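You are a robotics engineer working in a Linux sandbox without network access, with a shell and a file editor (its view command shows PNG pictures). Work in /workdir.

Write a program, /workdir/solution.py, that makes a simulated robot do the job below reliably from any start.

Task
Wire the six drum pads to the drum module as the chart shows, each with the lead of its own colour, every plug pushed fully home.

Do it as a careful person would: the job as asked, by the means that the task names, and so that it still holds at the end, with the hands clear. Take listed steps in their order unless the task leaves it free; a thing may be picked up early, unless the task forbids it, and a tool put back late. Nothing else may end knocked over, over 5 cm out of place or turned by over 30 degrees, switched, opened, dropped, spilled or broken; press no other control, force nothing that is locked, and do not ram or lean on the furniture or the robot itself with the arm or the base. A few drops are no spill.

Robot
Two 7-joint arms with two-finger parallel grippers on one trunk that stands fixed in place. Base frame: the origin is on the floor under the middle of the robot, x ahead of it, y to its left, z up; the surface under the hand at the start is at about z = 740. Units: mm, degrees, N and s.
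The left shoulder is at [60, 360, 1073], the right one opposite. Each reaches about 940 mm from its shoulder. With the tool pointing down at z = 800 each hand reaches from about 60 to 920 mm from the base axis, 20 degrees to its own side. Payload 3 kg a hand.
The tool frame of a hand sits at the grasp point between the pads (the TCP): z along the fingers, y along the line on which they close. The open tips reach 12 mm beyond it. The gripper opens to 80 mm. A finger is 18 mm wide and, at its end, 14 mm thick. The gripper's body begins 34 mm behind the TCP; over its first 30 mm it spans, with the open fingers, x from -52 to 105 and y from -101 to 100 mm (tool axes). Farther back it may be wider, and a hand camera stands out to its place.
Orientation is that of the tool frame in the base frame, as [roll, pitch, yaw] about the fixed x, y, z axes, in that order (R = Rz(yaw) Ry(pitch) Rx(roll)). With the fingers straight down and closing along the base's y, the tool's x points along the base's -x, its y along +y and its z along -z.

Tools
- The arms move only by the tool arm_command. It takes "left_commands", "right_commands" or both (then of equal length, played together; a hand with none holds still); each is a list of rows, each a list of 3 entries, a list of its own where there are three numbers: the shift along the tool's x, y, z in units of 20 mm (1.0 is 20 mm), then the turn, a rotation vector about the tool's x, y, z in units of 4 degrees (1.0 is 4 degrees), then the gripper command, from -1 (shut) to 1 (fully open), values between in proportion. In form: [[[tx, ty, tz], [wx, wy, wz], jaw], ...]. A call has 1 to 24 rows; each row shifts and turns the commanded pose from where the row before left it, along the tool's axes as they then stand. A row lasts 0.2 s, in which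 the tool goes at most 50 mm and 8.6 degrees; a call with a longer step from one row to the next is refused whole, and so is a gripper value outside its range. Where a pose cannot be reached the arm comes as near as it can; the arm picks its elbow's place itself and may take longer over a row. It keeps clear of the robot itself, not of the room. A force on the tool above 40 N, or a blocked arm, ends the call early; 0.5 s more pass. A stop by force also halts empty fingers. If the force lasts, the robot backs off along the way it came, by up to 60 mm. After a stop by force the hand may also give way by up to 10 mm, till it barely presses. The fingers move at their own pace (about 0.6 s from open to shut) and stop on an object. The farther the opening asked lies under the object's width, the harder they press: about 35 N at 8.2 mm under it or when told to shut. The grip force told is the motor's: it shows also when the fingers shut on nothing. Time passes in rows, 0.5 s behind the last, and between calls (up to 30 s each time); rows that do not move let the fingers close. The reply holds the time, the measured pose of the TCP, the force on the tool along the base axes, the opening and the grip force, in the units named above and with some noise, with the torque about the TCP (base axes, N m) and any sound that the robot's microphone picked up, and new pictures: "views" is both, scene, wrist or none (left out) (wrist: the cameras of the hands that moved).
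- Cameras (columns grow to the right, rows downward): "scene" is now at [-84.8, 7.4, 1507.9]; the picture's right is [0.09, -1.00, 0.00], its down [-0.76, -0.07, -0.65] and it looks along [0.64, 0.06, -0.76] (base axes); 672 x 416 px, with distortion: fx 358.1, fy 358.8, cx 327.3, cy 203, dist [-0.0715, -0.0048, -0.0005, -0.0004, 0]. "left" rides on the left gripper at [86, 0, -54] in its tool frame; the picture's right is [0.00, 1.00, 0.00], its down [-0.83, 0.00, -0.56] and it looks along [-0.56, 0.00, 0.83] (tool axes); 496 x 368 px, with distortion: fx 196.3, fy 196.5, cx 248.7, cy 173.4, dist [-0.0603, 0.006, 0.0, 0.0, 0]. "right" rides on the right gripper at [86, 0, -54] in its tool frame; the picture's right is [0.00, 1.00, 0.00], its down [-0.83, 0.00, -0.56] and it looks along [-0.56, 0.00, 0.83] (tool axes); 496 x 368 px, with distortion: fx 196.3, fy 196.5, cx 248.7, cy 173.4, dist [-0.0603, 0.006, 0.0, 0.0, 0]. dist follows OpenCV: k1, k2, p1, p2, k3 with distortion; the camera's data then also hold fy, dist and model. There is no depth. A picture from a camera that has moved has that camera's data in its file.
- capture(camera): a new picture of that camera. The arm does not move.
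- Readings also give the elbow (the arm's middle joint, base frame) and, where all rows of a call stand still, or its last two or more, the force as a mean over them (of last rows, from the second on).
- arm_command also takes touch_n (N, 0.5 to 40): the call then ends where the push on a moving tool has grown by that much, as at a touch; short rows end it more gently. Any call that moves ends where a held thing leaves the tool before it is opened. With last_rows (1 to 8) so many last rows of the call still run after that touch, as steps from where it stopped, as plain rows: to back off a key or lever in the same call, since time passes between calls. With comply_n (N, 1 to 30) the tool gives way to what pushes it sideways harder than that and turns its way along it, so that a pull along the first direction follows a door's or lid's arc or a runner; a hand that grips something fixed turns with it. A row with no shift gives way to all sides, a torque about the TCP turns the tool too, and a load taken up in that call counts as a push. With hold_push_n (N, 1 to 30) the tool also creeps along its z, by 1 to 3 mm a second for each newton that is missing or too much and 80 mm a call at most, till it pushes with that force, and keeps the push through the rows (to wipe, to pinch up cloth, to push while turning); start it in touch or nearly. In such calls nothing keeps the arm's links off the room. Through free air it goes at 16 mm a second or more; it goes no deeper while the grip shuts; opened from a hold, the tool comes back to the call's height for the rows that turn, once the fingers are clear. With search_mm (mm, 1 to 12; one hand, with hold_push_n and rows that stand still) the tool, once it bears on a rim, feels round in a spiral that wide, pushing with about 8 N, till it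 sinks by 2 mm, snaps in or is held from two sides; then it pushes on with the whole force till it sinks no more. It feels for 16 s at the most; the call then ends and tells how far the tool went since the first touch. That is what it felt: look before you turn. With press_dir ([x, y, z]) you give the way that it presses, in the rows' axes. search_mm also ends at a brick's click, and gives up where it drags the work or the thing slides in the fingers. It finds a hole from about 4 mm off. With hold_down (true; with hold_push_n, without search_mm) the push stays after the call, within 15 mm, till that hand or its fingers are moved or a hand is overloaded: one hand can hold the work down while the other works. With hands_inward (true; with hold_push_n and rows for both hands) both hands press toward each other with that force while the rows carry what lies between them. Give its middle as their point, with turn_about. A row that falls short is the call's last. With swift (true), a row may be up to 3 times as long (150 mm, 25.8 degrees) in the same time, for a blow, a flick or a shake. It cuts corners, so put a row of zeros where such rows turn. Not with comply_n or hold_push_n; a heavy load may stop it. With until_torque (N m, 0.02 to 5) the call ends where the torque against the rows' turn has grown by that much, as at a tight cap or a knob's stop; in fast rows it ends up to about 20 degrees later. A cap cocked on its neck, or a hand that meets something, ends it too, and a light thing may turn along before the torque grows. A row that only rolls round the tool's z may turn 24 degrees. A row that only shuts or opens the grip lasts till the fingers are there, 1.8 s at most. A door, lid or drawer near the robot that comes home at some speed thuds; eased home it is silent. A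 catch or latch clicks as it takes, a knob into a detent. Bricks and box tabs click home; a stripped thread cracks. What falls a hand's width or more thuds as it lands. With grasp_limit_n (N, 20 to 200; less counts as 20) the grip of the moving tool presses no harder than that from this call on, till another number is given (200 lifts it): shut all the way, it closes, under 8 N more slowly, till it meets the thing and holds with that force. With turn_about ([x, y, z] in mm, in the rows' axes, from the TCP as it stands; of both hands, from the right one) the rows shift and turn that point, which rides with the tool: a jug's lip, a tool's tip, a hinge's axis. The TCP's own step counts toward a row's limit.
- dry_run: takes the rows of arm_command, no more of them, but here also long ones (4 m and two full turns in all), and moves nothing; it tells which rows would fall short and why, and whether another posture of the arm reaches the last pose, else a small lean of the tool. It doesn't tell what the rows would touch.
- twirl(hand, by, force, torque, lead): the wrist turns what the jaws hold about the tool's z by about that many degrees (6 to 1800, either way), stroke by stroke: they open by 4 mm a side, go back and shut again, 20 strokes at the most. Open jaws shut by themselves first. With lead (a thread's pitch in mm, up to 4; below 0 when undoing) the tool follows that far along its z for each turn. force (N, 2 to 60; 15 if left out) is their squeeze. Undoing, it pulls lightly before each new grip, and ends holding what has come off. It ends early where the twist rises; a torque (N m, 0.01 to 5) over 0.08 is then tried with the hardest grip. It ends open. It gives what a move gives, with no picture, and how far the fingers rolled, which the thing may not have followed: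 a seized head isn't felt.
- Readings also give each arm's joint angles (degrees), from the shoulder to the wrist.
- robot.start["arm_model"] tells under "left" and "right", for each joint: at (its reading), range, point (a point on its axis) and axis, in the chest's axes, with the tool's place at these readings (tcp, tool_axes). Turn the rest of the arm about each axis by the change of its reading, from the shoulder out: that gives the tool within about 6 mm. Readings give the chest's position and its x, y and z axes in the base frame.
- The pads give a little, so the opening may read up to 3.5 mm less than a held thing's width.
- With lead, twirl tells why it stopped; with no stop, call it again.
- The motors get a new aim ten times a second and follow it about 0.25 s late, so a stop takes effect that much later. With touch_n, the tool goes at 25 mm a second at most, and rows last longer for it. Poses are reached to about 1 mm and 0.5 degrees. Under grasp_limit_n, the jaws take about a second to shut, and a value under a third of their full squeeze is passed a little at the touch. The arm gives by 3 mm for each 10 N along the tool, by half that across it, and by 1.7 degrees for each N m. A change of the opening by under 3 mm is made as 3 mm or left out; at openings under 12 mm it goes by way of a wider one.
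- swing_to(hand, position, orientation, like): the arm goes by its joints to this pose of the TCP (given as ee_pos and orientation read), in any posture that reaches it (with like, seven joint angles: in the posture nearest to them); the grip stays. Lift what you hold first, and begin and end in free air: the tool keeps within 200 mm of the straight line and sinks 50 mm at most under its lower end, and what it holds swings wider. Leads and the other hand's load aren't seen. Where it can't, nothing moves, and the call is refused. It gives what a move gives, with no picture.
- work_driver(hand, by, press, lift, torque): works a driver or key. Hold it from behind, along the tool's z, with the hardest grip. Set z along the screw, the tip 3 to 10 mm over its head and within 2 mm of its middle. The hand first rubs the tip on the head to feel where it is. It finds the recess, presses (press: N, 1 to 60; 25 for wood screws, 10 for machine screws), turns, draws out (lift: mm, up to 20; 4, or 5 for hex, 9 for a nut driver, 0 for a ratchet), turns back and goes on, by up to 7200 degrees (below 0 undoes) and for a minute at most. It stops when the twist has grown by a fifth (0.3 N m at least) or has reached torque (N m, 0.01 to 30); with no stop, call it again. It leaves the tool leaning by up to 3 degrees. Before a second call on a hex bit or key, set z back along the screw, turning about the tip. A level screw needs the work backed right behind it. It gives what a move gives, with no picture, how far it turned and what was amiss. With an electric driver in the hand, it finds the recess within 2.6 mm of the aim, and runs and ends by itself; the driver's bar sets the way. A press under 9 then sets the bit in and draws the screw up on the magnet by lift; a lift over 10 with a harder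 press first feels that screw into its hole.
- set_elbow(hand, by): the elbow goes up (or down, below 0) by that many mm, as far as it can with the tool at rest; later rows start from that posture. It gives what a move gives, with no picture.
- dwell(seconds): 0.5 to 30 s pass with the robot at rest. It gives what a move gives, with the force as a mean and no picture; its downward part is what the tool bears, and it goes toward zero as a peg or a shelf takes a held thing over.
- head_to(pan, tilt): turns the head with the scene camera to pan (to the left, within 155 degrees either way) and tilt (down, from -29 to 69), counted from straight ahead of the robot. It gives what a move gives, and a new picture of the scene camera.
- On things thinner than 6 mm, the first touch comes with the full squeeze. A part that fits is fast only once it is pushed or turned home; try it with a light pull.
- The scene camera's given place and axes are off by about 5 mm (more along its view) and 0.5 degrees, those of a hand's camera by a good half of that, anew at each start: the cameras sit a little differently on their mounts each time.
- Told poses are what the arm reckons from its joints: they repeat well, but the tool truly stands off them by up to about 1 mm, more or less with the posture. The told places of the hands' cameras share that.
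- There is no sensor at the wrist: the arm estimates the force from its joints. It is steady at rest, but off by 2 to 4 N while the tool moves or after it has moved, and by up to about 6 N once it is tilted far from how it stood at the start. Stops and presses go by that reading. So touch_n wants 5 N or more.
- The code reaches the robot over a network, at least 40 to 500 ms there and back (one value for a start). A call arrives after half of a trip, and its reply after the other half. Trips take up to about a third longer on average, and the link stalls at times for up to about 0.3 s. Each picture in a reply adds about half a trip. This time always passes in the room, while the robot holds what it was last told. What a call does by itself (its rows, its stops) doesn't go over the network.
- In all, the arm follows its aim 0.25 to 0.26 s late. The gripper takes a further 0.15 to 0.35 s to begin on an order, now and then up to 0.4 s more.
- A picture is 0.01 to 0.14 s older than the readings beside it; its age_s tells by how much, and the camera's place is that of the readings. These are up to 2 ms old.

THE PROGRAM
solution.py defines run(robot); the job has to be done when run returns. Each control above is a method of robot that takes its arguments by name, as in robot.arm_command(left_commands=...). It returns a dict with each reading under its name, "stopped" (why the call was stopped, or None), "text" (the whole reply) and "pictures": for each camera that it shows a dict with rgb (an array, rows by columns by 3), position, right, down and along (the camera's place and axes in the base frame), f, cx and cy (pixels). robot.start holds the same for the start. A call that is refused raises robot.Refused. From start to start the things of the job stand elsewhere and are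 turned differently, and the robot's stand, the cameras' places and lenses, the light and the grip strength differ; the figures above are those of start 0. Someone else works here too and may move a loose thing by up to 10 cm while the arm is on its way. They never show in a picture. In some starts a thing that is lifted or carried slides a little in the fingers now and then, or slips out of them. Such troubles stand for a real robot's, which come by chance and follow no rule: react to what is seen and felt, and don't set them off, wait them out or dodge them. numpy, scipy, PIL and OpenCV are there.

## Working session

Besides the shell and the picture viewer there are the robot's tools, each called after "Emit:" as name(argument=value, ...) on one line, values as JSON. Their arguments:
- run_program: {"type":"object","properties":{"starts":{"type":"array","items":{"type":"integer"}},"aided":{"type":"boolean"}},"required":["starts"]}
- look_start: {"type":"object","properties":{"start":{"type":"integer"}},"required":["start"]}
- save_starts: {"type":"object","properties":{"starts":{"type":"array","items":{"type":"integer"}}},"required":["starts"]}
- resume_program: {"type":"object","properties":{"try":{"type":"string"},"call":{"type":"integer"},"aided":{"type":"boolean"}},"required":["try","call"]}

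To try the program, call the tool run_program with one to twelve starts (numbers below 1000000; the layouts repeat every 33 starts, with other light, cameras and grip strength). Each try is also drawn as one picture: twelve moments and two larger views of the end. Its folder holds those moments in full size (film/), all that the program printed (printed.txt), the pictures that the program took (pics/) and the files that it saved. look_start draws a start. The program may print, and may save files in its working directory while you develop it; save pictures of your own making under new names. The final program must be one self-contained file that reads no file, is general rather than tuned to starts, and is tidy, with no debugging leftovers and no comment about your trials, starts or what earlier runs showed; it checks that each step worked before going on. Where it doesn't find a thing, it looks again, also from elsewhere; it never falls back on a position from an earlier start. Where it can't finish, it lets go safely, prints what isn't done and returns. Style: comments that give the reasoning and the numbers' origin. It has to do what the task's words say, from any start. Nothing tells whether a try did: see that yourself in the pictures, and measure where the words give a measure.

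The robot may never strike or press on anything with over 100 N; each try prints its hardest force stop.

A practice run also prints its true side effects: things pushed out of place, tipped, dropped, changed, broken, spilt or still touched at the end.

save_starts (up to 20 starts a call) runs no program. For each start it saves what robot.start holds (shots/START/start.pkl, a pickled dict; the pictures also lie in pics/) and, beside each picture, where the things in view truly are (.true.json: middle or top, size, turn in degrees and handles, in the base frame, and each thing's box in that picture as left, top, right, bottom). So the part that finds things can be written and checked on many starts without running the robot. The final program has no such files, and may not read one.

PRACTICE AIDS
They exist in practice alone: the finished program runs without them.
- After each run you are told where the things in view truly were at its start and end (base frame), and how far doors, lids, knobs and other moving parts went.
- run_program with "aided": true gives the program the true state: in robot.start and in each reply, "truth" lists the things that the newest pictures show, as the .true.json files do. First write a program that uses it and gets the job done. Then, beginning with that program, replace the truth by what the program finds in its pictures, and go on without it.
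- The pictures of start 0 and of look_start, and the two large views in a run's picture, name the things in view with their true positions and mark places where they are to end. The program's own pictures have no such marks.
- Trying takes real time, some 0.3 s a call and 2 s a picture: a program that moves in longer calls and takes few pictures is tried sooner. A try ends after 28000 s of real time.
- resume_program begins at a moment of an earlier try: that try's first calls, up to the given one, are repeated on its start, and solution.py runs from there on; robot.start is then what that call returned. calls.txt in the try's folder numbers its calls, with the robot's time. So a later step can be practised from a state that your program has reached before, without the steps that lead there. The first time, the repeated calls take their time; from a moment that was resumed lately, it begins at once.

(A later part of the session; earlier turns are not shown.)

```bash
cd /workdir && cat src/d_plugs.py src/z_dev.py build.sh rep.sh st.py sh.py mk.sh ed.py; ls runs/020_start35 | head; ls runs/020_start35/film | head -20
```

```text
# ---------------------------------------------------------------- plugs and cables

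FINGER_ROW = 223                # a hand camera's rows from here on may show its own fingers


def patch(along, across):
    """Points 1 mm apart over a rectangle in a plug's own axes, mirrored to both sides."""
    a, b = np.meshgrid(np.arange(along[0], along[1] + 0.01), np.arange(across[0], across[1] + 0.01))
    return np.stack([np.tile(a.ravel(), 2), np.concatenate([b.ravel(), -b.ravel()])], 1)


# What a plug looks like from above, as areas in its own axes. The barrel is judged by its
# outer strips, which a mere cable doesn't fill; the black boot and the cable behind it tell
# the rear from the bare pin.
AREAS = {'barrel': patch((-15, 15), (2.5, 6.5)), 'flanks': patch((-15, 15), (7.5, 10.5)),
         'ahead': patch((17, 21), (0.5, 6.5)), 'behind': patch((-21, -17), (0.5, 6.5)),
         'boot': patch((-24, -17), (0.5, 2.5)), 'by boot': patch((-25, -19), (6.0, 8.0)),
         'cable': patch((-37, -28), (0.5, 1.5)), 'by cable': patch((-37, -28), (5.0, 7.0))}
AREA_POINTS = np.vstack(list(AREAS.values()))


def weights(**parts):
    """Weights on AREA_POINTS that sum the named areas' means with the given factors."""
    return np.concatenate([np.full(len(area), parts.get(name.replace(' ', '_'), 0.0) / len(area))
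                           for name, area in AREAS.items()])


BARREL_LOOK = weights(barrel=1.0, flanks=-0.6, ahead=-0.2, behind=-0.2)     # on the lead's colour
CABLE_LOOK = weights(cable=1.0, by_cable=-1.0)                              # likewise
BOOT_LOOK = weights(boot=1.0, by_boot=-0.5, cable=-0.3, by_cable=-0.3, ahead=-0.2)      # on black


class Plug:
    """A plug on the table: the middle of its barrel and the heading of its pin."""

    def __init__(self, colour, middle, heading, score=1.0):
        self.colour, self.middle, self.heading, self.score = colour, np.array(middle, float), wrap(heading), score

    def point(self, along, across=0.0):
        along, across = np.asarray(along, float)[..., None], np.asarray(across, float)[..., None]
        return self.middle + along * unit(self.heading) + across * unit(self.heading + 90)

    def height_at(self, points, margin):
        """How high the plug, widened by margin, stands over the table at these points."""
        along, across = ((points - self.middle) @ unit(self.heading + turned) for turned in (0, 90))
        radius = np.where(np.abs(along) < SHOULDER + margin, BARREL_R, PIN_R + 0.5)
        within = (along > BOOT_END - margin) & (along < TIP + margin) & (np.abs(across) < radius + margin)
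        return within * (BARREL_R + radius)


class TopView:
    """A hand picture unrolled onto the level of the plugs' axes, 1 mm a pixel, rows along
    the base's x and columns along its y."""

    def __init__(self, view, rack, middle, half_depth, half_width, level=BARREL_R):
        self.eye, self.table = view.place, rack.origin[2]
        self.corner = np.array([middle[0] - half_depth, middle[1] - half_width, self.table + level])
        grid = lattice(self.corner, (0, 1, 0), (1, 0, 0), 2 * half_width + 1, 2 * half_depth + 1)
        colours, seen = view.sample(grid)
        self.seen = seen & (view.project(grid)[..., 1] < FINGER_ROW) & (rack.local(grid)[0] > 3)
        # Most of what is seen is table: it gives the white point and, locally, the light.
        grey = np.median(colours[self.seen], axis=0) if self.seen.any() else np.ones(3)
        balanced = np.where(self.seen[..., None], colours / np.maximum(grey, 1.0), 1.0)
        light = cv2.medianBlur(np.uint8(np.clip(100 * balanced.mean(axis=2), 20, 255)), 61) / 100.0
        balanced = balanced / light[..., None]
        self.tint = tints(balanced)
        coloured = np.clip(sum(self.tint.values()), 0, 1)
        least, most = balanced.min(axis=2), balanced.max(axis=2)
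        # White plastic is at least 5 % brighter than the table and has a shadow beside it.
        self.tint['white'] = np.float32((ramp(least, 1.0, 1.17) - 0.4 * ramp(most, 1.0, 0.75)) * (1 - coloured))
        self.black = np.float32(ramp(most, 0.62, 0.32))
        ridge = cv2.morphologyEx(cv2.GaussianBlur(least, (0, 0), 0.8), cv2.MORPH_TOPHAT, np.ones((9, 9)))
        self.white_cable = np.float32(ramp(ridge, 0.08, 0.16) * ramp(least, 1.0, 1.08) * ramp(coloured, 0.4, 0.1))
        self.cable = np.float32(np.maximum(ramp(coloured, 0.3, 0.7), self.white_cable))

    def index(self, points):
        """Row and column at which points of any height show."""
        sight = np.asarray(points) - self.eye
        on_level = self.eye + sight * (self.corner[2] - self.eye[2]) / sight[..., 2:]
        return np.moveaxis((on_level - self.corner)[..., :2], -1, 0)

    def read(self, image, points, outside=0.0):
        return ndimage.map_coordinates(image, self.index(points), order=1, cval=outside)

    def likeness(self, plug):
        """0 to about 1. Barrel, boot and cable multiply, so no one of them passes alone."""
        points = plug.point(*AREA_POINTS.T)
        tint, black = self.read(self.tint[plug.colour], points), self.read(self.black, points)
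        return float(max(BARREL_LOOK @ tint, 0) * (0.45 + 0.6 * BOOT_LOOK @ black) * (0.75 + 0.3 * CABLE_LOOK @ tint))

    def refine(self, plug):
        """The best-fitting plug near this one, by ever finer steps."""
        best = Plug(plug.colour, plug.middle, plug.heading, self.likeness(plug))
        for step in (1.6, 0.8, 0.4, 0.2):
            for _ in range(6):
                trials = [Plug(best.colour, best.point(a * step, b * step), best.heading + 3 * c * step)
                          for a, b, c in np.vstack([np.eye(3), -np.eye(3)])]
                for trial in trials:
                    trial.score = self.likeness(trial)
                top = max(trials, key=lambda trial: trial.score)
                if top.score <= best.score:
                    break
                best = top
        return best

    def covering(self, plug, start, end):
        """How many square millimetres of cable lie over this stretch of the plug's axis. One
        that crosses it makes 25 or more."""
        points = plug.point(*patch((start, end), (0.5, 2.5)).T)
        over = sum(self.read(self.tint[name], points).sum() for name in HUES if name != plug.colour)
        # Its own colour doesn't show on the barrel, nor white on the pin: they show to both sides.
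        sides = plug.point(*patch((start, end), (9.5, 14.5)).T)
        for image in (self.white_cable, self.tint[plug.colour] * (plug.colour != 'white')):
            over += self.read(image, sides).reshape(2, -1).sum(axis=1).min()
        return over

    def follow(self, colour, point, heading, length):
        """Points 8 mm apart along a cable, with its heading there. Looking 20 mm ahead bridges
        the cables that cross it."""
        ahead = np.arange(4, 21, 4)[:, None]
        for _ in range(int(length / 8)):
            looks = {bend: self.read(self.tint[colour], point + ahead * unit(heading + bend)).mean() - abs(bend) / 300
                     for bend in range(-40, 41, 8)}
            bend = max(looks, key=looks.get)
            if looks[bend] < 0.1:
                return
            heading += bend
            point = point + 8 * unit(heading)
            yield point, heading

    def plugs(self, least):
        """All plugs in view with at least this likeness, the surest first. A coarse search over
        headings at 2 mm a pixel gives the candidates."""
        def halve(image):
            return cv2.GaussianBlur(image, (0, 0), 0.8)[::2, ::2].copy()

        black, tint = halve(self.black), {name: halve(self.tint[name]) for name in COLOURS}
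        scores = {name: [] for name in COLOURS}
        headings = np.arange(0, 360, 10)
        for heading in headings:
            cells = tuple(np.rint(Plug(None, (0, 0, 0), heading).point(*AREA_POINTS.T)[:, :2].T / 2).astype(int) + 20)
            kernels = np.zeros((2, 41, 41), np.float32)
            np.add.at(kernels[0], cells, BARREL_LOOK + 0.2 * CABLE_LOOK)
            np.add.at(kernels[1], cells, 0.4 * BOOT_LOOK)
            boot = cv2.filter2D(black, -1, kernels[1], borderType=cv2.BORDER_CONSTANT)
            for name in COLOURS:
                scores[name].append(boot + cv2.filter2D(tint[name], -1, kernels[0], borderType=cv2.BORDER_CONSTANT))
        found = []
        for name in COLOURS:
            stack = np.array(scores[name])
            top = stack.max(axis=0)
            peaks = np.argwhere((top == ndimage.maximum_filter(top, 7)) & (top > 0.45))
            for r, c in sorted(peaks, key=lambda peak: -top[tuple(peak)])[:6]:
                found.append(self.refine(Plug(name, self.corner + (2 * r, 2 * c, 0), headings[stack[:, r, c].argmax()])))
        kept = []
        for plug in sorted(found, key=lambda plug: -plug.score):
            # No two plugs share a barrel or a boot.
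            if plug.score > least and all(np.linalg.norm(plug.point([0, -20]) - other.point([0, -20]), axis=1).min() > 8
                                          for other in kept):
                kept.append(plug)
        return kept


# ---- development only
import traceback as _tb
np.set_printoptions(precision=1, suppress=True, linewidth=200)
_state = {'t': 0.0, 'n': 0, 'pic': 0}
def say(*a):
    with open('log.txt', 'a') as f: print('%5.0f c%d' % (_state['t'], _state['n']), *a, file=f)
class _Spy:
    def __init__(s, r): s._r = r; s.start = r.start; s.Refused = r.Refused
    def __getattr__(s, name):
        f = getattr(s._r, name)
        def g(**k):
            rep = f(**k); _state['n'] += 1; _state['t'] = rep.get('time', _state['t'])
            if rep.get('heard') and 'snap' not in str(rep['heard']): say('HEARD', rep['heard'])
            if rep.get('stopped') and 'touch_n' not in k and 'search_mm' not in k: say('STOPPED', rep['stopped'])
            with open('calls.log', 'a') as fl:
                h = 'left' if 'left_commands' in k else 'right'
                print(_state['n'], name, {a: b for a, b in k.items() if 'commands' not in a}, *([h, len(k[h + '_commands'])] + [rep.get(h + x) for x in ('_ee_pos', '_orientation', '_wrist_force', '_finger_gap', '_joint angles')] + [rep.get('time'), rep.get('stopped'), rep.get('heard')] if name == 'arm_command' else []), file=fl)
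            return rep
        return g
_run = run
def run(robot):
    try: _run(_Spy(robot))
    except Exception: say('CRASH', _tb.format_exc()); print('CRASH')
#!/bin/bash
cd /workdir; if [ "$1" = final ]; then cat src/[a-g]_*.py > solution.py; else cat src/[a-g]_*.py src/z_dev.py > solution.py; fi
python -c "import ast;ast.parse(open('solution.py').read())" && wc -l solution.py
#!/bin/bash
# short report of runs; repeated lines are counted
for d in runs/$1; do echo "== $d: $(grep -c SEATED $d/log.txt) seated, $(tail -1 $d/log.txt | cut -c1-40) $(grep -v '^CRASH' $d/printed.txt | head -3 | cut -c1-150) order: $(grep SEATED $d/log.txt | awk '{printf "%s%d ",substr($4,1,1),$5}')"; grep -E "SETBACK|HEARD|CRASH|Error|DRAG|pluck|CHECK" $d/log.txt | cut -c1-${2:-100} | awk '{k=$0; sub(/^ *[0-9]+ c[0-9]+/,"",k); k=substr(k,1,28); if(k==p){n++}else{if(n)print "      +" n; n=0; print}; p=k} END{if(n)print "      +" n}' | head -${3:-14}; done
# one line per grip
import sys,glob,re
for d in sorted(glob.glob('runs/'+sys.argv[1])):
    out=''
    for l in open(d+'/log.txt'):
        w=l.split()
        if len(w)<3: continue
        v=lambda: ' '.join(re.search(r'\[(.*?)\]',l).group(1).split())
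        if w[2]=='close':
            m=re.search(r'\] (\S+) (\S+) (\w+) turned (\S+) lean (\S+) tips (\S+) (\S+) (\S+) cost (\S+)',l).groups()
            out+='\n%s:%s %s h%s s%s %s%+d L%d t%s c%s'%(d.split('start')[-1],w[1],','.join('%.0f'%float(x) for x in v().split()),m[0],m[1],m[2][0],float(m[3]),float(m[4]),m[5],m[8])
        elif w[2]=='touch': out+=' e'+w[5]
        elif w[2]=='gap': out+=' g'+w[3]
        elif w[2] in('fed','searched'): out+=' %s[%s]'%(w[2][0].upper(),v())
        elif w[2]=='socket' and 'SEATED' not in out[-3:] and not out.endswith('OK'): out+=' (out%s h%s)'%(w[5],w[9])
        elif w[2]=='push': out+=' %s'%w[3].replace('.0','')
        elif w[2]=='SEATED': out+=' OK'
        elif w[2]=='SETBACK': out+=' !'+l.split(': ',1)[1].strip()[:28]
    print('\n'.join(x for x in out.splitlines() if len(sys.argv)<3 or re.search(sys.argv[2],x)))
import sys,glob,cv2,numpy as np,os
def pics(d):
    calls=[int(l.split()[0]) for l in open(d+'/calls.txt') if l.split()[3] in('capture','head_to')]
    F=[f for f in sorted(glob.glob(d+'/pics/*.png'),key=lambda f:int(os.path.basename(f).split('_')[0])) if not os.path.basename(f).startswith('000')]
    return list(zip(calls[len(calls)-len(F):] if len(F)<len(calls) else calls,F))
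if __name__=='__main__':
  ims=[]; sc=1
  for arg in sys.argv[1:]:
    if ':' not in arg: sc=float(arg); continue
    run,rng=arg.split(':'); d=glob.glob('runs/'+run)[0]
    for part in rng.split(','):
      a,b=(part.split('-')*2)[:2]
      for n,f in pics(d):
        if int(a)<=n<=int(b):
            im=cv2.imread(f); im=im[::-1,::-1][48:] if 'scene' not in f else im[30:350,90:586]
            im=cv2.resize(im,None,fx=sc,fy=sc,interpolation=cv2.INTER_AREA); cv2.putText(im,run.split('start')[-1]+':'+str(n),(5,20),0,0.6,(0,0,255),2); ims.append(im)
  k=min(int(3/sc+0.01),len(ims))
  while len(ims)%k: ims.append(ims[0]*0)
  cv2.imwrite('v/a.png', np.vstack([np.hstack(ims[i:i+k]) for i in range(0,len(ims),k)])); print(len(ims))
#!/bin/bash
# experiment: library + given run()
cd /workdir; cat src/[a-g]_*.py $1 src/z_dev.py | python -c "
import sys
s=sys.stdin.read().replace(\"model = robot.start['arm_model'][side]\",\"model = robot.start.get('arm_model',{side:{'point':[[60,360*self.sign,0]],'range':[[-209,119]]*7}})[side]\")
open('solution.py','w').write(s)"
def sub(path, old, new, count=1):
    s=open(path).read(); assert old in s, (path, old[:50]); open(path,'w').write(s.replace(old,new,count))
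def between(path, a, b, new):
    s=open(path).read(); i=s.index(a); j=s.index(b,i) if b else len(s); open(path,'w').write(s[:i]+new+s[j:])
D,E,F,G='src/d_plugs.py','src/e_arm.py','src/f_grips.py','src/g_job.py'
calls.log
calls.txt
film
film.png
log.txt
pics
printed.txt
solution.py
00_0s.png
01_34s.png
02_86s.png
03_128s.png
04_183s.png
05_257s.png
06_396s.png
07_558s.png
08_690s.png
09_810s.png
10_1002s.png
11_1153s.png
```

```bash
cd /workdir && for s in 35 47; do echo "== $s"; grep -vE "^\s*(push|  push|touch|gap|fed|ready|regrip|socket|swung)" runs/020_start$s/log.txt | cut -c1-200 | head -90; done
```

```text
== 35
    4 c2 swung [-24.3, -25.6, 0.3, 148.1, 0.2, 57.5, -24.1] [0.4 0.1 0.1]
   31 c15 left rack [569.3 -14.8 740.8] 0.018598838361307213 [-1.3  1.4 -1.4 -0.1  0.2  0.2] 0.15623762581975598
   34 c17 swung [8.6, 2.8, 17.9, 130.4, 8.8, 65.5, 21.9] [-0.1  0.3 -0.4]
   34 c18 turn 390.0 {390.0: -3.5, 280.0: -2.5, 170.0: -1.5, -170.0: -1.5, -280.0: -2.5, -390.0: -3.5, 90.0: 21.1, 54.0: 11.7, 18.0: 18.2, -18.0: 28.8, -54.0: 19.5, -90.0: 9.8}
   34 c18 red 390.0 [(array([87., 76.]), -95, 0.8), (array([46., 73.]), -95, 0.73)] 6.3
   38 c20 close [45.4 74.1] -95 0.89 ends turned 90.0 lean 16.0 tips 8.1 0.0 0.0 cost 5.5
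   47 c25 touch True early -1.4 [0.  0.3 1.1]
   49 c27 gap 30.9
   58 c33 ready [-1.5  1.1  0.1] [11.5, 19.7, -11.2, 143.6, 12.0, 17.6, 79.6] 
   61 c34 fed [ 8.7 -0.7 -0.6] [-2.6 -2.2 -1.9]
   68 c40 socket 390.0 out 21.1 side -2.7 heading 4.2 score 0.87
   72 c43 regrip 13.3 [-0.8  2.2  0.3]
   76 c45   push 0.0 [30.4 -0.3 39.9] [-15.9   0.2   1.5] 13.3  
   78 c46   push 2.0 [26.1  0.1 39.4] [-9.6  0.4 -5.1] 13.3  
   81 c47   push 0.0 [19.3 -0.3 38.4] [-19.2   0.7  -1.5] 13.3 snap 
   86 c51 SEATED red 390.0
   88 c53 turn 280.0 {280.0: -2.5, 170.0: 6.5, -170.0: -1.5, -280.0: -2.5, -390.0: -3.5, 90.0: 8.8, 54.0: 2.8, 18.0: 10.9, -18.0: 15.6, -54.0: 19.5, -90.0: 9.8}
   88 c53 white 280.0 [(array([224., 134.]), -87, 0.76), (array([265., 131.]), -86, 0.64)] 0.3
   94 c55 close [222.8 132.3] -86 0.79 sides turned 0.0 lean 0.0 tips 0.6 -4.0 0.0 cost 0.3
  100 c58 touch True early -1.6 [-1.6  0.9  1.7]
  101 c60 gap 13.3
  111 c67 ready [ 0.8  2.  -1.1] [8.3, 21.6, 2.8, 142.5, -3.1, 16.2, 14.0] 
  114 c68 fed [12.2  0.2  0.1] [-8.4  1.6  1.5]
  116 c69   push -0.0 [25.5  0.  40.5] [-13.1   2.7   1.4] 13.3  
  118 c70   push -2.0 [22.2 -0.1 40.1] [-19.3   3.3   6.2] 13.3  
  121 c71   push 0.0 [16.4  0.  40.6] [-19.7   2.    4.5] 13.3 snap 
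  126 c75 SEATED white 280.0
  142 c86 right rack [570.4 -15.9 739.7] -0.029615947490414147 [-2.   0.6  4.6  0.2 -0.2  0.2] 0.09767259524809901
  143 c88 turn -390.0 {170.0: 6.5, -170.0: -1.5, -280.0: -2.5, -390.0: -3.5, 90.0: 9.2, 54.0: 2.9, 18.0: 11.3, -18.0: 17.7, -54.0: 19.5, -90.0: 9.6}
  143 c88 orange -390.0 [(array([145.,  -2.]), 62, 0.68), (array([180.,  17.]), 61, 0.66)] 1.4
  147 c90 close [145.4  -2.4] 62 0.84 sides turned 0.0 lean 0.0 tips 0.6 -7.0 0.0 cost 1.1
  153 c93 touch True early -0.3 [-1.7 -0.4  2. ]
  155 c95 gap 13.5
  165 c101 ready [-1.6 -0.6 -1.5] [-5.0, 20.8, -0.6, 144.3, 1.0, 14.9, -6.5] 
  168 c102 fed [14.8 -0.1  0.1] [-3.9  1.5  0.6]
  170 c103   push -0.0 [25.9 -0.  41.7] [-11.6   1.6   0.4] 13.5  
  172 c104   push -2.0 [23.4  0.4 41. ] [-19.6   0.2   3.1] 13.3 snap 
  177 c108 SEATED orange -390.0
  180 c110 turn -280.0 {170.0: 6.5, -170.0: -1.5, -280.0: -2.5, 90.0: 9.0, 54.0: 2.9, 18.0: 10.2, -18.0: 16.9, -54.0: 21.4, -90.0: 9.7}
  180 c110 blue -280.0 [(array([ 76., -61.]), 76, 0.81), (array([ 35., -72.]), 76, 0.69)] 4.6
  184 c112 close [ 35.4 -72.5] 76 0.87 ends turned -90.0 lean 8.0 tips 9.4 0.0 3.0 cost 4.8
  192 c117 touch True early -0.6 [-1.8 -1.8  1.8]
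  194 c119 gap 30.9
  202 c124 ready [-0.2 -0.2  1. ] [6.0, 20.2, 2.2, 141.3, 39.4, 20.7, 60.7] 
  205 c125 fed [ 8.4  0.6 -0.8] [-3.3 -1.5 -0.3]
  213 c131 socket -280.0 out 21.2 side 1.1 heading -2.4 score 0.90
  217 c134 regrip 13.0 [-1.2  2.1  0.6]
  221 c136   push 0.0 [28.9  0.3 40. ] [-17.5   2.7   3.4] 13.0  
  223 c137   push 2.0 [18.8  0.3 40.5] [-20.5   3.2   4. ] 13.0 snap 
  228 c141 SEATED blue -280.0
  230 c143 turn 18.0 {170.0: 6.5, -170.0: 6.5, 90.0: 9.1, 54.0: 2.9, 18.0: 0.8, -18.0: 3.8, -54.0: 5.3, -90.0: 1.8}
  230 c143 yellow 18.0 [(array([230., -87.]), 86, 0.7), (array([272., -85.]), 88, 0.65)] 5.4
  234 c145 close [230.  -86.9] 86 0.82 ends turned -90.0 lean 0.0 tips 10.7 0.0 0.0 cost 5.1
  240 c148 touch True early 0.1 [-2.  -0.6  1.6]
  242 c150 gap 30.9
  250 c155 ready [-0.7  0.1  0.4] [31.2, 31.5, 6.8, 123.5, 25.0, 18.2, 103.4] 
  253 c156 fed [10.   0.2 -0. ] [-3.2  1.1 -0.1]
  261 c162 socket 18.0 out 19.9 side -0.6 heading -0.0 score 0.81
  265 c165 regrip 13.0 [-2.1  1.   0.3]
  269 c167   push 0.0 [29.8  0.5 39.2] [-17.6   0.4   2.7] 13.3  
  271 c168   push 2.0 [19.9  1.  39.3] [-13.9  -1.   -0.2] 13.3 snap 
  276 c172 SEATED yellow 18.0
  278 c174 turn -90.0 {170.0: 6.5, -170.0: 6.5, 90.0: 9.1, 54.0: 2.9, -18.0: 3.9, -54.0: 2.5, -90.0: 1.8}
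  278 c174 blue -90.0 [(array([ 103., -171.]), 69, 0.64)] 38.2
  283 c176 pluck cost 32.8 cover 40 score 0.68
  283 c176 DRAG [ 102. -171.] 69 at 40 34
  290 c179 touch True early -0.4 [-1.1  0.2 -0.5]
  292 c181 gap 3.9
  310 c189 swung [0.7, 0.9, 22.6, 132.8, 8.1, 65.1, 18.6] [-0.1 -0.2  0.2]
  310 c190 turn -54.0 {170.0: 6.5, -170.0: 1.8, 90.0: 9.1, 54.0: 2.9, -18.0: 3.9, -54.0: 1.5, -90.0: 1.8}
  310 c190 orange -54.0 [(array([182.,  15.]), 75, 0.7)] 0.8
  315 c192 close [182.4  14.6] 75 0.84 sides turned 0.0 lean 0.0 tips 0.6 -4.0 0.0 cost 0.2
  321 c195 touch True early -0.3 [-0.3  0.7  0.9]
  323 c197 gap 13.3
  332 c204 ready [-1.1 -1.4 -0.3] [19.1, 29.8, 11.8, 127.5, -14.1, 23.8, 42.4] 
  335 c205 fed [14.   0.5 -0.1] [-3.7  2.1  0.3]
  337 c206   push -0.0 [23.4  0.9 41.5] [-11.2   0.8   0.5] 13.3  
  340 c207   push 2.0 [19.1  0.7 41.7] [-19.5  -0.1   2.9] 13.3 snap 
  345 c211 SEATED orange -54.0
  348 c213 swung [5.1, 0.9, 18.2, 132.8, 8.4, 65.1, 18.2] [-0.1 -0.1 -0.2]
  348 c214 turn -90.0 {170.0: 6.5, -170.0: 1.9, 90.0: 9.0, 54.0: 2.9, -18.0: 4.0, -90.0: 1.8}
  348 c214 blue -90.0 [(array([  90., -242.]), 27, 0.72)] 34.7
  352 c216 pluck cost 32.8 cover 48 score 0.88
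  352 c216 DRAG [  89. -242.] 27 at 72 35
  362 c220 touch True early -0.4 [-1.5  1.6  0.3]
  364 c222 gap 3.4
  387 c231 swung [30.2, 0.7, -6.9, 132.9, 8.5, 65.0, 18.4] [-0.  -0.3 -0. ]
  387 c232 turn -170.0 {170.0: 6.5, -170.0: -1.5, 90.0: 9.1, 54.0: 2.9, -18.0: 3.8, -90.0: 1.8}
  392 c234 swung [1.6, -5.5, 0.2, 140.1, 0.7, 65.4, 1.6] [-0.2 -0.3  0.5]
  397 c237 swung [33.6, 25.7, 13.8, 99.1, 9.0, 69.8, 42.7] [ 0.1  0.1 -0. ]
== 47
    6 c3 swung [-24.0, -25.6, 0.0, 148.1, 0.0, 57.5, -24.0] [ 0.4 -0.1 -0.1]
   32 c15 left rack [718.5  34.7 740. ] 0.07516537606807702 [-0.2  1.2 -3.7 -0.1 -0.3 -0.1] 0.0963868009861244
   34 c17 turn 390.0 {390.0: -3.5, 280.0: -2.5, 170.0: -1.5, -170.0: 11.0, -280.0: -2.5, -390.0: -3.5, 90.0: 21.1, 54.0: 12.7, 18.0: 20.1, -18.0: 16.7, -54.0: 15.3, -90.0: 10.5}
   34 c17 red 390.0 [(array([84., 65.]), -79, 0.77), (array([43., 73.]), -79, 0.64)] 6.4
   38 c19 close [42.7 74. ] -78 0.88 ends turned 90.0 lean 0.0 tips 10.7 0.0 0.0 cost 3.7
   46 c22 touch True early -1.0 [ 0.4 -2.6  1. ]
   49 c24 gap 30.8
   57 c29 ready [-1.1 -1.6  0.4] [9.5, 37.0, -15.5, 111.9, 17.0, 33.5, 72.8] 
   61 c30 fed [ 8.8 -0.2 -1.4] [-3.1 -1.1 -0.8]
   70 c36 socket 390.0 out 21.0 side -0.6 heading 0.1 score 0.91
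   78 c41 regrip 13.2 [-0.7 -1.6 -0.1]
   82 c43   push 0.0 [27.6 -0.1 39.9] [-13.2  -1.1   2.3] 13.2  
   84 c44   push 2.0 [18.9 -0.1 40.4] [-21.7  -2.6   4.5] 13.2 snap 
   90 c48 SEATED red 390.0
   93 c50 turn 280.0 {280.0: -2.5, 170.0: 6.5, -170.0: 11.1, -280.0: -2.5, -390.0: -3.5, 90.0: 11.5, 54.0: 3.5, 18.0: 5.9, -18.0: 9.8, -54.0: 15.4, -90.0: 10.5}
   93 c50 white 280.0 [(array([212.,  53.]), -82, 0.64), (array([253.,  46.]), -82, 0.51)] 0.2
   99 c52 close [210.7  53.6] -81 0.71 sides turned 0.0 lean 0.0 tips 0.6 -4.0 0.0 cost 0.2
  108 c57 touch True early -1.2 [-1.  -2.2  1.1]
  111 c59 gap 13.2
  119 c64 ready [-0.8 -1.5  1. ] [3.6, 36.0, 0.7, 113.8, -0.1, 30.1, 4.4] 
  123 c65 fed [13.6 -0.3 -0.2] [-4.4  1.2 -1.9]
  125 c66   push -0.0 [25.8 -0.2 41.8] [-8.9 -2.1 -0.3] 13.2  
  128 c67   push 2.0 [18.6 -0.2 41.6] [-20.6  -0.9   4. ] 13.0 snap 
  134 c71 SEATED white 280.0
  153 c82 right rack [719.6  34.7 740.2] 0.05107678920970114 [-0.2 -2.2  1.5 -0.2 -0.   0.3] 0.12852753775266024
  156 c84 swung [19.5, 25.7, 2.9, 97.1, 6.6, 75.8, 19.5] [0.1 0.6 0.4]
  156 c85 turn -390.0 {170.0: 6.5, -170.0: 9.6, -280.0: -2.5, -390.0: -3.5, 90.0: 10.7, 54.0: 3.5, 18.0: 6.0, -18.0: 8.7, -54.0: 15.3, -90.0: 10.5}
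  156 c85 orange -390.0 [(array([ 140., -110.]), 90, 0.8), (array([ 185., -121.]), 94, 0.77)] 0.3
  162 c87 close [ 141. -108.] 91 0.84 sides turned 0.0 lean 0.0 tips 0.6 -4.0 0.0 cost 0.3
  170 c90 touch True early -1.2 [0.8 1.  0.4]
  172 c92 gap 13.2
  181 c97 ready [ 0.   0.8 -1.7] [3.5, 36.2, -2.9, 113.8, 3.4, 30.0, -1.7] 
  185 c98 fed [13.8  0.3 -0.4] [-2.   1.5  0.9]
  187 c99   push -0.0 [21.5  0.5 41.6] [-9.1  2.6  1.4] 13.2  
  190 c100   push 2.0 [19.2  0.3 41.9] [-18.7   1.    3. ] 13.2 snap 
  196 c104 SEATED orange -390.0
  198 c106 turn -280.0 {170.0: 6.5, -170.0: 10.4, -280.0: -2.5, 90.0: 10.5, 54.0: 3.5, 18.0: 2.0, -18.0: 8.8, -54.0: 16.1, -90.0: 11.5}
  198 c106 blue -280.0 [(array([  79., -121.]), 94, 0.77), (array([  36., -119.]), 92, 0.66)] 5.9
  203 c108 close [  36.4 -118.1] 92 0.85 ends turned -90.0 lean 16.0 tips 8.1 0.0 0.0 cost 5.2
  213 c112 touch True early -0.5 [ 0.6 -0.4  0.3]
  215 c114 gap 30.8
  224 c119 ready [ 0.2  1.  -1.6] [16.0, 37.1, -7.5, 110.2, 33.3, 35.1, 72.3] 
  228 c120 fed [8.3 0.2 0.1] [-1.   1.8 -0.7]
  236 c126 socket -280.0 out 20.1 side 0.4 heading -0.5 score 0.78
  242 c129 regrip 13.0 [0.  1.3 0.7]
  246 c131   push 0.0 [29.5  0.7 39.8] [-15.5   0.9   2.5] 13.0  
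  248 c132   push 2.0 [21.5  0.5 39.5] [-10.2   2.2  -0.6] 13.0  
  251 c133   push 0.0 [18.8  0.4 38.7] [-22.6   2.3   3.8] 13.0 snap 
  257 c137 SEATED blue -280.0
  260 c139 turn 18.0 {170.0: 6.5, -170.0: 7.2, 90.0: 10.7, 54.0: 3.5, 18.0: 0.8, -18.0: 8.7, -54.0: 9.5, -90.0: 3.8}
  260 c139 yellow 18.0 [(array([219., -81.]), 96, 0.76), (array([261., -78.]), 99, 0.72)] 0.4
  266 c141 close [219.3 -80.4] 95 0.82 sides turned 0.0 lean 0.0 tips 0.6 -4.0 0.0 cost 0.3
  275 c146 touch True early -0.9 [ 0.3  0.9 -0.2]
  277 c148 gap 13.2
  287 c154 ready [ 2.2  0.8 -0.7] [33.6, 54.8, 0.9, 77.7, -0.9, 47.4, 34.7] 
  291 c155 fed [14.9  0.5 -0.5] [-0.8  0.9 -0.6]
  293 c156   push -0.0 [24.1  0.8 41.2] [-12.8  -1.7   3.1] 13.2  
  296 c157   push 2.0 [18.9  0.9 41.7] [-20.   -4.5   3.7] 13.2 snap 
  302 c161 SEATED yellow 18.0
  304 c163 turn -170.0 {170.0: 6.5, -170.0: -1.5, 90.0: 10.5, 54.0: 3.5, -18.0: 8.9, -54.0: 9.5, -90.0: 3.8}
  316 c168 SETBACK: it found no way there; nothing moved
  318 c170 turn -170.0 {170.0: 6.5, -170.0: -1.5, 90.0: 10.6, 54.0: 3.5, -18.0: 9.0, -54.0: 9.5, -90.0: 3.8}
  337 c179 yellow -170.0 [(array([292., -78.]), -152, 0.19)] 29.4
  344 c181 pluck cost 29.1 cover 6 score 0.16
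  344 c181 DRAG [300. -68.] -171 at 40 25
  355 c186 touch True early -1.1 [2.6 0.2 1.5]
  357 c188 gap 3.0
  383 c200 turn -170.0 {170.0: 6.5, -170.0: -1.5, 90.0: 10.7, 54.0: 3.5, -18.0: 8.7, -54.0: 9.5, -90.0: 3.8}
  394 c205 SETBACK: it found no way there; nothing moved
  397 c207 turn -170.0 {170.0: 6.5, -170.0: -0.5, 90.0: 10.5, 54.0: 3.5, -18.0: 8.7, -54.0: 9.5, -90.0: 3.8}
  408 c212 SETBACK: it found no way there; nothing moved
  411 c214 turn -170.0 {170.0: 6.5, -170.0: 0.5, 90.0: 10.6, 54.0: 3.5, -18.0: 8.9, -54.0: 9.5, -90.0: 3.8}
  430 c223 DRAG [311. -76.] -180 at 40 24
  441 c226 touch True early -1.0 [0.1 0.9 0.8]
  443 c228 gap 2.7
  469 c240 turn -170.0 {170.0: 6.5, -170.0: 1.5, 90.0: 10.7, 54.0: 3.5, -18.0: 8.9, -54.0: 9.5, -90.0: 3.8}
  481 c245 SETBACK: it found no way there; nothing moved
  483 c247 turn -170.0 {170.0: 6.5, -170.0: 2.5, 90.0: 10.7, 54.0: 3.5, -18.0: 8.9, -54.0: 9.5, -90.0: 3.8}
  498 c252 SETBACK: it found no way there; nothing moved
  502 c254 swung [19.7, 25.7, 2.6, 97.1, 6.4, 75.9, 19.5] [-0.6  0.5  0. ]
  502 c255 turn -170.0 {170.0: 6.5, -170.0: 3.5, 90.0: 10.5, 54.0: 3.5, -18.0: 8.7, -54.0: 9.5, -90.0: 3.8}
  514 c260 SETBACK: it found no way there; nothing moved
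  517 c262 turn -90.0 {170.0: 6.5, -170.0: 4.5, 90.0: 10.7, 54.0: 3.5, -18.0: 8.7, -54.0: 9.5, -90.0: 3.8}
  517 c262 blue -90.0 [(array([  78., -141.]), 95, 0.82)] 3.5
  521 c264 close [  77.6 -140.6] 95 0.88 ends turned -90.0 lean 0.0 tips 10.7 0.0 0.0 cost 3.5
  530 c269 touch True early -0.7 [ 1.6  0.7 -0.3]
  533 c271 gap 30.8
  543 c277 ready [1.8 0.8 0.4] [28.0, 43.6, -3.4, 98.9, 27.2, 34.5, 93.6] 
  547 c278 fed [ 9.7  0.2 -0.7] [-0.1 -0.8 -1.6]
  556 c284 socket -90.0 out 19.1 side -0.6 heading 0.1 score 0.88
```

```bash
cd /workdir && python sh.py '020_start35:18,53,88,110,143,174,190,214,232' 1 && cp v/a.png v/b.png && python sh.py '020_start47:106,139,141,154,163,179' 1
```

```text
9
6
```

View /workdir/v/b.png

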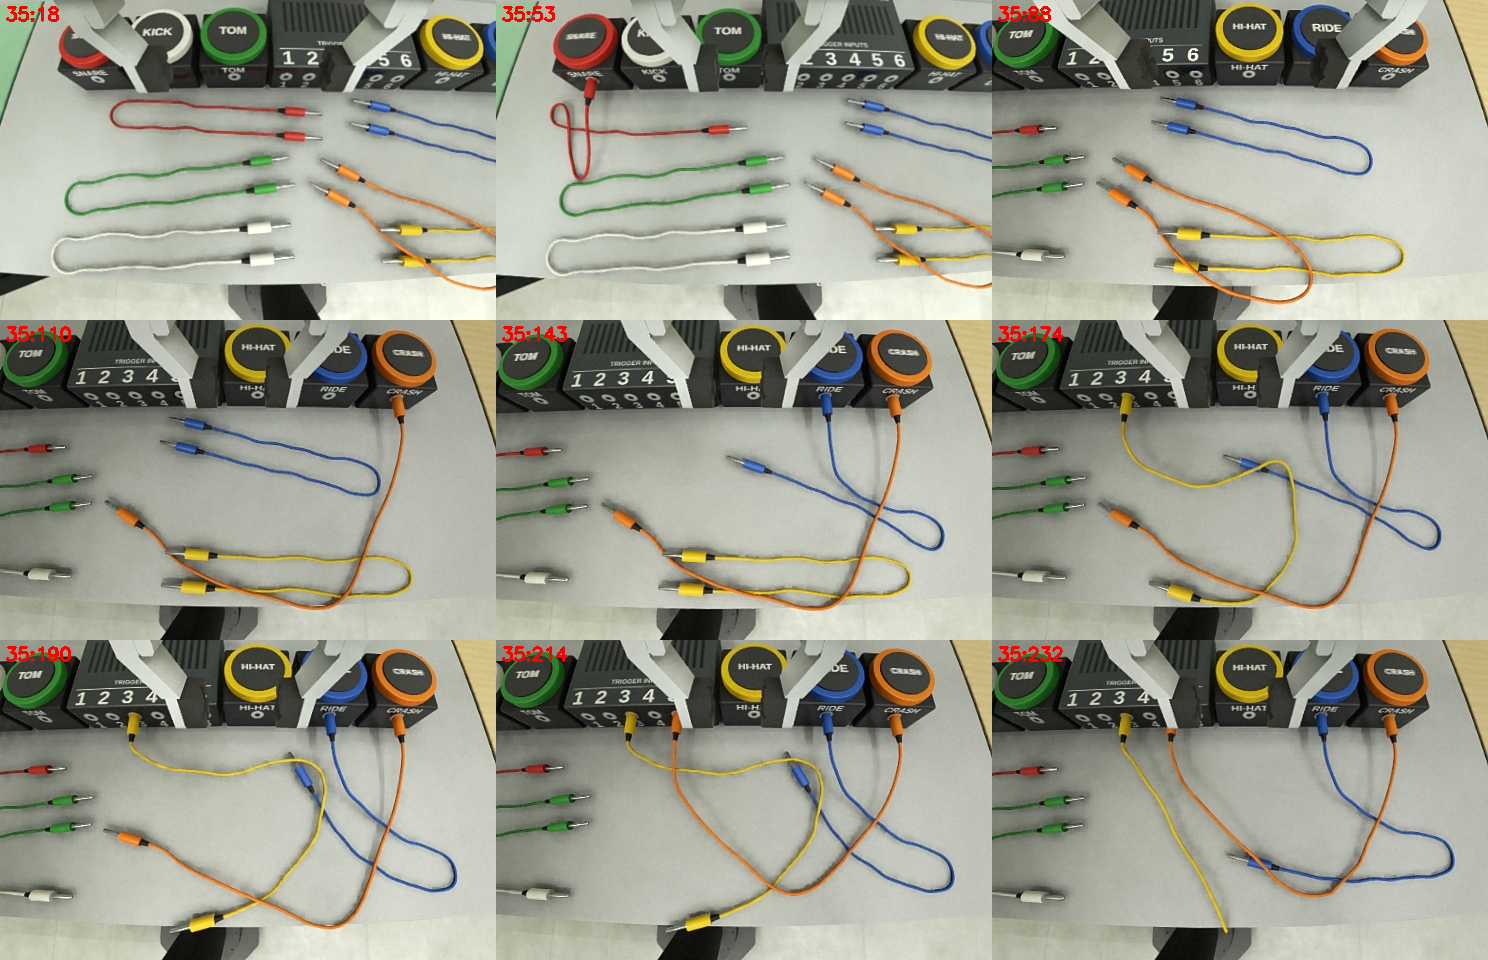

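View /workdir/v/a.png

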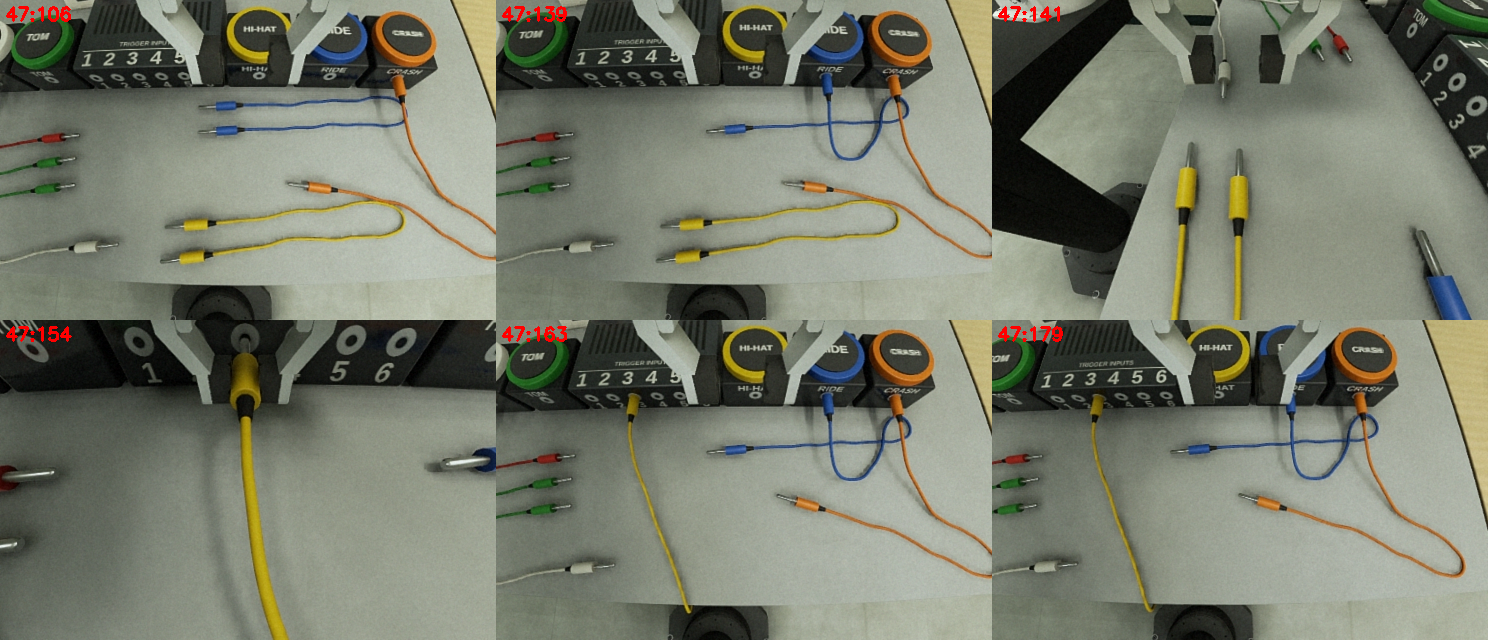

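```bash
cd /workdir && ./rep.sh '020_*' 90 9 | cut -c1-190; awk '$1>=177 && $1<=188' runs/020_start35/calls.log | cut -c1-260
```

```text
== runs/020_start19: 12 seated,   672 c376 DONE 12  order: r390 w280 o-390 b-280 o-54 y18 b-90 r54 y-170 g170 g-18 w90 
== runs/020_start21: 12 seated,   754 c380 DONE 12  order: r390 w280 o-390 b-280 y18 b-90 w90 r54 y-170 g170 g-18 o-54 
  651 c330 pluck cost 40.7 cover 35 score 0.44
  651 c330 DRAG [ 172. -216.] 65 at 40 65
== runs/020_start22: 11 seated,   960 c520 DONE 11  order: r390 w280 o-390 b-280 b-90 g-18 r54 g170 w90 y-170 o-54 
  542 c310 HEARD thud
  582 c331 SETBACK: the yellow plug is no longer there
  601 c341 DRAG [ 311. -178.] 180 at 40 8
  655 c367 DRAG [ 311. -254.] 180 at 191 16
  668 c373 SETBACK: the fingers missed the cable
  765 c426 pluck cost 29.1 cover 7 score 0.22
  765 c426 SETBACK: the yellow lead lies out of reach
  787 c437 DRAG [311. -80.] 180 at 40 -8
  802 c444 SETBACK: the fingers missed the cable
== runs/020_start23: 9 seated,   order: r390 g170 o-390 b-280 y18 g-18 r54 w280 w90 
  456 c228 pluck cost 28.1 cover 28 score 0.96
  456 c228 DRAG [212.  42.] -100 at 40 45
  561 c276 pluck cost 28.5 cover 29 score 0.92
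  561 c276 DRAG [262.  65.] -112 at 56 17
  609 c295 pluck cost 37.1 cover 131 score 0.34
  609 c295 SETBACK: the white lead lies out of reach
  630 c303 pluck cost 28.2 cover 133 score 0.32
  630 c303 SETBACK: the white lead lies out of reach
  642 c307 pluck cost 31.9 cover 126 score 0.30
== runs/020_start35: 10 seated,  1153 c636 DONE 10  order: r390 w280 o-390 b-280 y18 o-54 r54 g170 g-18 w90 
  283 c176 pluck cost 32.8 cover 40 score 0.68
  283 c176 DRAG [ 102. -171.] 69 at 40 34
  352 c216 pluck cost 32.8 cover 48 score 0.88
  352 c216 DRAG [  89. -242.] 27 at 72 35
  410 c244 SETBACK: the yellow plug is no longer there
  427 c254 DRAG [ 311. -128.] 180 at 40 32
  479 c281 DRAG [ 311. -110.] 180 at 40 40
  536 c311 SETBACK: the yellow plug is no longer there
  552 c321 DRAG [311. -82.] 180 at 40 40
== runs/020_start39: 12 seated,   825 c482 DONE 12  order: r390 w280 o-390 b-280 b-90 y-170 y18 o-54 r54 g170 g-18 w90 
  367 c226 pluck cost 25.2 cover 44 score 0.84
  367 c226 DRAG [ 178. -189.] 70 at 48 62
  408 c248 pluck cost 25.2 cover 21 score 0.84
  408 c248 DRAG [ 170. -194.] 62 at 48 62
  446 c267 pluck cost 25.2 cover 20 score 0.85
  446 c267 DRAG [ 168. -195.] 60 at 48 60
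  585 c347 pluck cost 28.7 cover 38 score 0.92
  585 c347 DRAG [140. 107.] -104 at 40 76
  679 c399 pluck cost 35.7 cover 39 score 0.75
== runs/020_start43: 12 seated,  1118 c547 DONE 12  order: r390 g170 o-390 b-280 y18 b-90 r54 y-170 w280 g-18 w90 o-54 
  289 c137 SETBACK: the plug did not snap home
      +1
  895 c434 pluck cost 33.9 cover 37 score 0.80
  895 c434 DRAG [ 105. -360.] 9 at 38 -39
 1014 c496 SETBACK: the plug did not find its socket
== runs/020_start44: 12 seated,   663 c371 DONE 12  order: r390 w280 o-390 b-280 b-90 y-170 y18 o-54 r54 g170 g-18 w90 
== runs/020_start47: 11 seated,   983 c505 DONE 11  order: r390 w280 o-390 b-280 y18 b-90 o-54 r54 g170 g-18 w90 
  316 c168 SETBACK: it found no way there; nothing moved
  344 c181 pluck cost 29.1 cover 6 score 0.16
  344 c181 DRAG [300. -68.] -171 at 40 25
  394 c205 SETBACK: it found no way there; nothing moved
      +1
  430 c223 DRAG [311. -76.] -180 at 40 24
  481 c245 SETBACK: it found no way there; nothing moved
      +2
  583 c299 pluck cost 25.2 cover 35 score 0.83
== runs/020_start49: 12 seated,   800 c453 DONE 12  order: r390 w280 o-390 b-280 y18 b-90 y-170 o-54 r54 g170 g-18 w90 
  408 c237 SETBACK: stopped in row 4 (left hand): the held thing left the tool; the comman
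  489 c283 pluck cost 29.9 cover 66 score 0.58
  489 c283 DRAG [ 153. -237.] 72 at 40 64
== runs/020_start50: 12 seated,   702 c402 DONE 12  order: r390 w280 o-390 b-280 b-90 y-170 o-54 y18 r54 g170 g-18 w90 
  537 c314 pluck cost 28.5 cover 76 score 0.58
  537 c314 DRAG [119. 145.] -107 at 65 -59
  568 c331 pluck cost 29.1 cover 78 score 0.60
  568 c331 DRAG [119. 145.] -106 at 16 39
== runs/020_start53: 11 seated,  1066 c599 DONE 11  order: r390 g170 o-390 b-280 w280 g-18 r54 w90 y18 b-90 o-54 
  328 c199 pluck cost 28.7 cover 27 score 0.74
  328 c199 DRAG [106. 284.] -72 at 40 -64
  431 c255 SETBACK: stopped in row 5 (left hand): the held thing left the tool; the comman
  538 c316 pluck cost 27.9 cover 17 score 0.19
  538 c316 SETBACK: the yellow lead lies out of reach
  557 c326 DRAG [311. -90.] 180 at 40 32
  618 c356 pluck cost 25.7 cover 22 score 0.15
  618 c356 DRAG [133.   1.] 21 at 40 29
  665 c381 pluck cost 30.6 cover 19 score 0.16
177 arm_command {} right 9 [444.3, -247.8, 829.8] [179.8, -0.1, -146.1] [-0.8, -0.1, -1.2] 23.1 [1.8, 6.7, 13.4, 155.8, -4.4, 17.9, -14.6] 285.7 None None
178 arm_command {} right 4 [444.3, -248.5, 771.2] [-179.9, -0.3, -145.3] [-1.3, -0.1, -0.6] 23.1 [7.2, 18.5, 5.9, 153.3, -14.1, 8.7, -8.0] 287.1 None None
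179 arm_command {'touch_n': 5.5} right 17 [444.4, -248.3, 752.5] [-179.9, -0.3, -145.3] [-1.1, 0.2, -0.5] 23.1 [9.2, 22.3, 3.7, 152.1, -15.4, 6.0, -6.8] 290.2 stopped in row 13 (right hand): the force on the tool changed by as much as was asked; the commanded 
180 arm_command {} right 1 [444.5, -248.3, 752.5] [-179.9, -0.3, -145.3] [-1.1, 0.4, -0.4] 23.1 [9.3, 22.3, 3.6, 152.1, -15.5, 6.0, -6.8] 291.0 None None
181 arm_command {} right 1 [444.6, -248.5, 753.6] [-179.9, -0.3, -145.3] [-0.8, -1.3, -0.5] 3.9 [9.2, 22.1, 3.7, 152.2, -15.4, 6.2, -6.8] 292.1 None None
182 arm_command {} right 2 [444.6, -248.3, 766.4] [-179.9, -0.3, -145.2] [-1.2, 0.7, -1.2] 3.9 [7.7, 19.5, 5.3, 153.0, -14.6, 8.1, -7.6] 293.1 None None
183 arm_command {'touch_n': 8} right 24 [423.0, -303.1, 795.9] [-179.9, -0.3, -145.2] [1.1, 3.2, -0.8] 3.9 [-2.8, 10.5, 9.0, 160.4, -11.3, 9.6, -17.6] 297.4 stopped in row 19 (right hand): the force on the tool changed by as much as was asked; the commanded po
184 arm_command {'touch_n': 5.5} right 20 [423.3, -303.2, 753.0] [-179.9, -0.2, -145.1] [1.1, 4.2, -0.1] 3.9 [3.8, 20.2, 1.3, 157.7, -16.6, 2.3, -13.4] 301.9 stopped in row 20 (right hand): the force on the tool changed by as much as was asked; the commanded p
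185 arm_command {} right 1 [423.1, -303.7, 753.4] [-179.9, -0.2, -145.1] [1.1, 4.3, 0.5] 3.9 [3.6, 20.1, 1.3, 157.8, -16.6, 2.3, -13.5] 302.6 None None
186 arm_command {} right 1 [423.1, -302.7, 754.0] [-179.9, -0.2, -144.9] [-0.6, -0.8, -0.2] 33.8 [3.7, 20.0, 1.4, 157.8, -16.6, 2.5, -13.5] 304.6 None None
187 arm_command {} right 7 [422.9, -304.9, 844.2] [-179.9, -0.2, -145.4] [-0.2, 0.9, -1.7] 34.1 [-6.2, -0.5, 14.9, 162.1, -0.1, 18.6, -25.8] 306.5 None None
188 arm_command {} right 10 [454.7, -166.0, 959.8] [-179.9, -20.0, -180.0] [-0.1, -0.6, -0.3] 33.8 [0.7, 0.8, 22.6, 132.9, 8.2, 65.1, 18.7] 309.1 None None
```

```bash
cd /workdir && python sh.py '020_start39:224,226,246,265,286' '020_start39:345,347,360-372' '020_start50:312,314,329,331,340-346' 0.75; grep -E " turn | close |DRAG" runs/020_start39/log.txt | cut -c1-60 | sed -n 11,32p
```

```text
12
  283 c177 turn -170.0 {170.0: 6.1, -170.0: 0.5, 90.0: 3.4, 
  289 c179 close [228.1 -65. ] 84 0.85 sides turned 0.0 lean
  324 c201 turn 18.0 {170.0: 6.2, 90.0: 3.4, 54.0: 1.5, 18.0
  328 c203 close [268.4 -40.6] 72 0.8 sides turned 0.0 lean 
  362 c224 turn -54.0 {170.0: 6.2, 90.0: 3.5, 54.0: 1.5, -18
  367 c226 DRAG [ 178. -189.] 70 at 48 62
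  403 c246 turn -54.0 {170.0: 6.2, 90.0: 3.4, 54.0: 1.5, -18
  408 c248 DRAG [ 170. -194.] 62 at 48 62
  441 c265 turn -54.0 {170.0: 6.2, 90.0: 3.5, 54.0: 1.5, -18
  446 c267 DRAG [ 168. -195.] 60 at 48 60
  482 c287 turn -54.0 {170.0: 6.2, 90.0: 3.5, 54.0: 1.5, -18
  486 c289 close [ 166.3 -195.2] 58 0.82 sides turned 0.0 le
  522 c311 turn 54.0 {170.0: 6.1, 90.0: 3.1, 54.0: 1.5, -18.
  527 c313 close [ 65.2 239.6] -92 0.89 ends turned 90.0 lea
  579 c345 turn 170.0 {170.0: -1.5, 90.0: 3.2, -18.0: 0.8}
  585 c347 DRAG [140. 107.] -104 at 40 76
  625 c367 turn 170.0 {170.0: -1.5, 90.0: 1.8, -18.0: 0.8}
  631 c369 close [158.6  37.7] -104 0.95 sides turned 0.0 le
  676 c397 turn -18.0 {90.0: 1.8, -18.0: 0.8}
  679 c399 DRAG [198. 111.] -101 at 40 71
  716 c418 turn -18.0 {90.0: 1.8, -18.0: 0.8}
  721 c420 close [206.4  63.2] -107 0.92 sides turned 0.0 le
```

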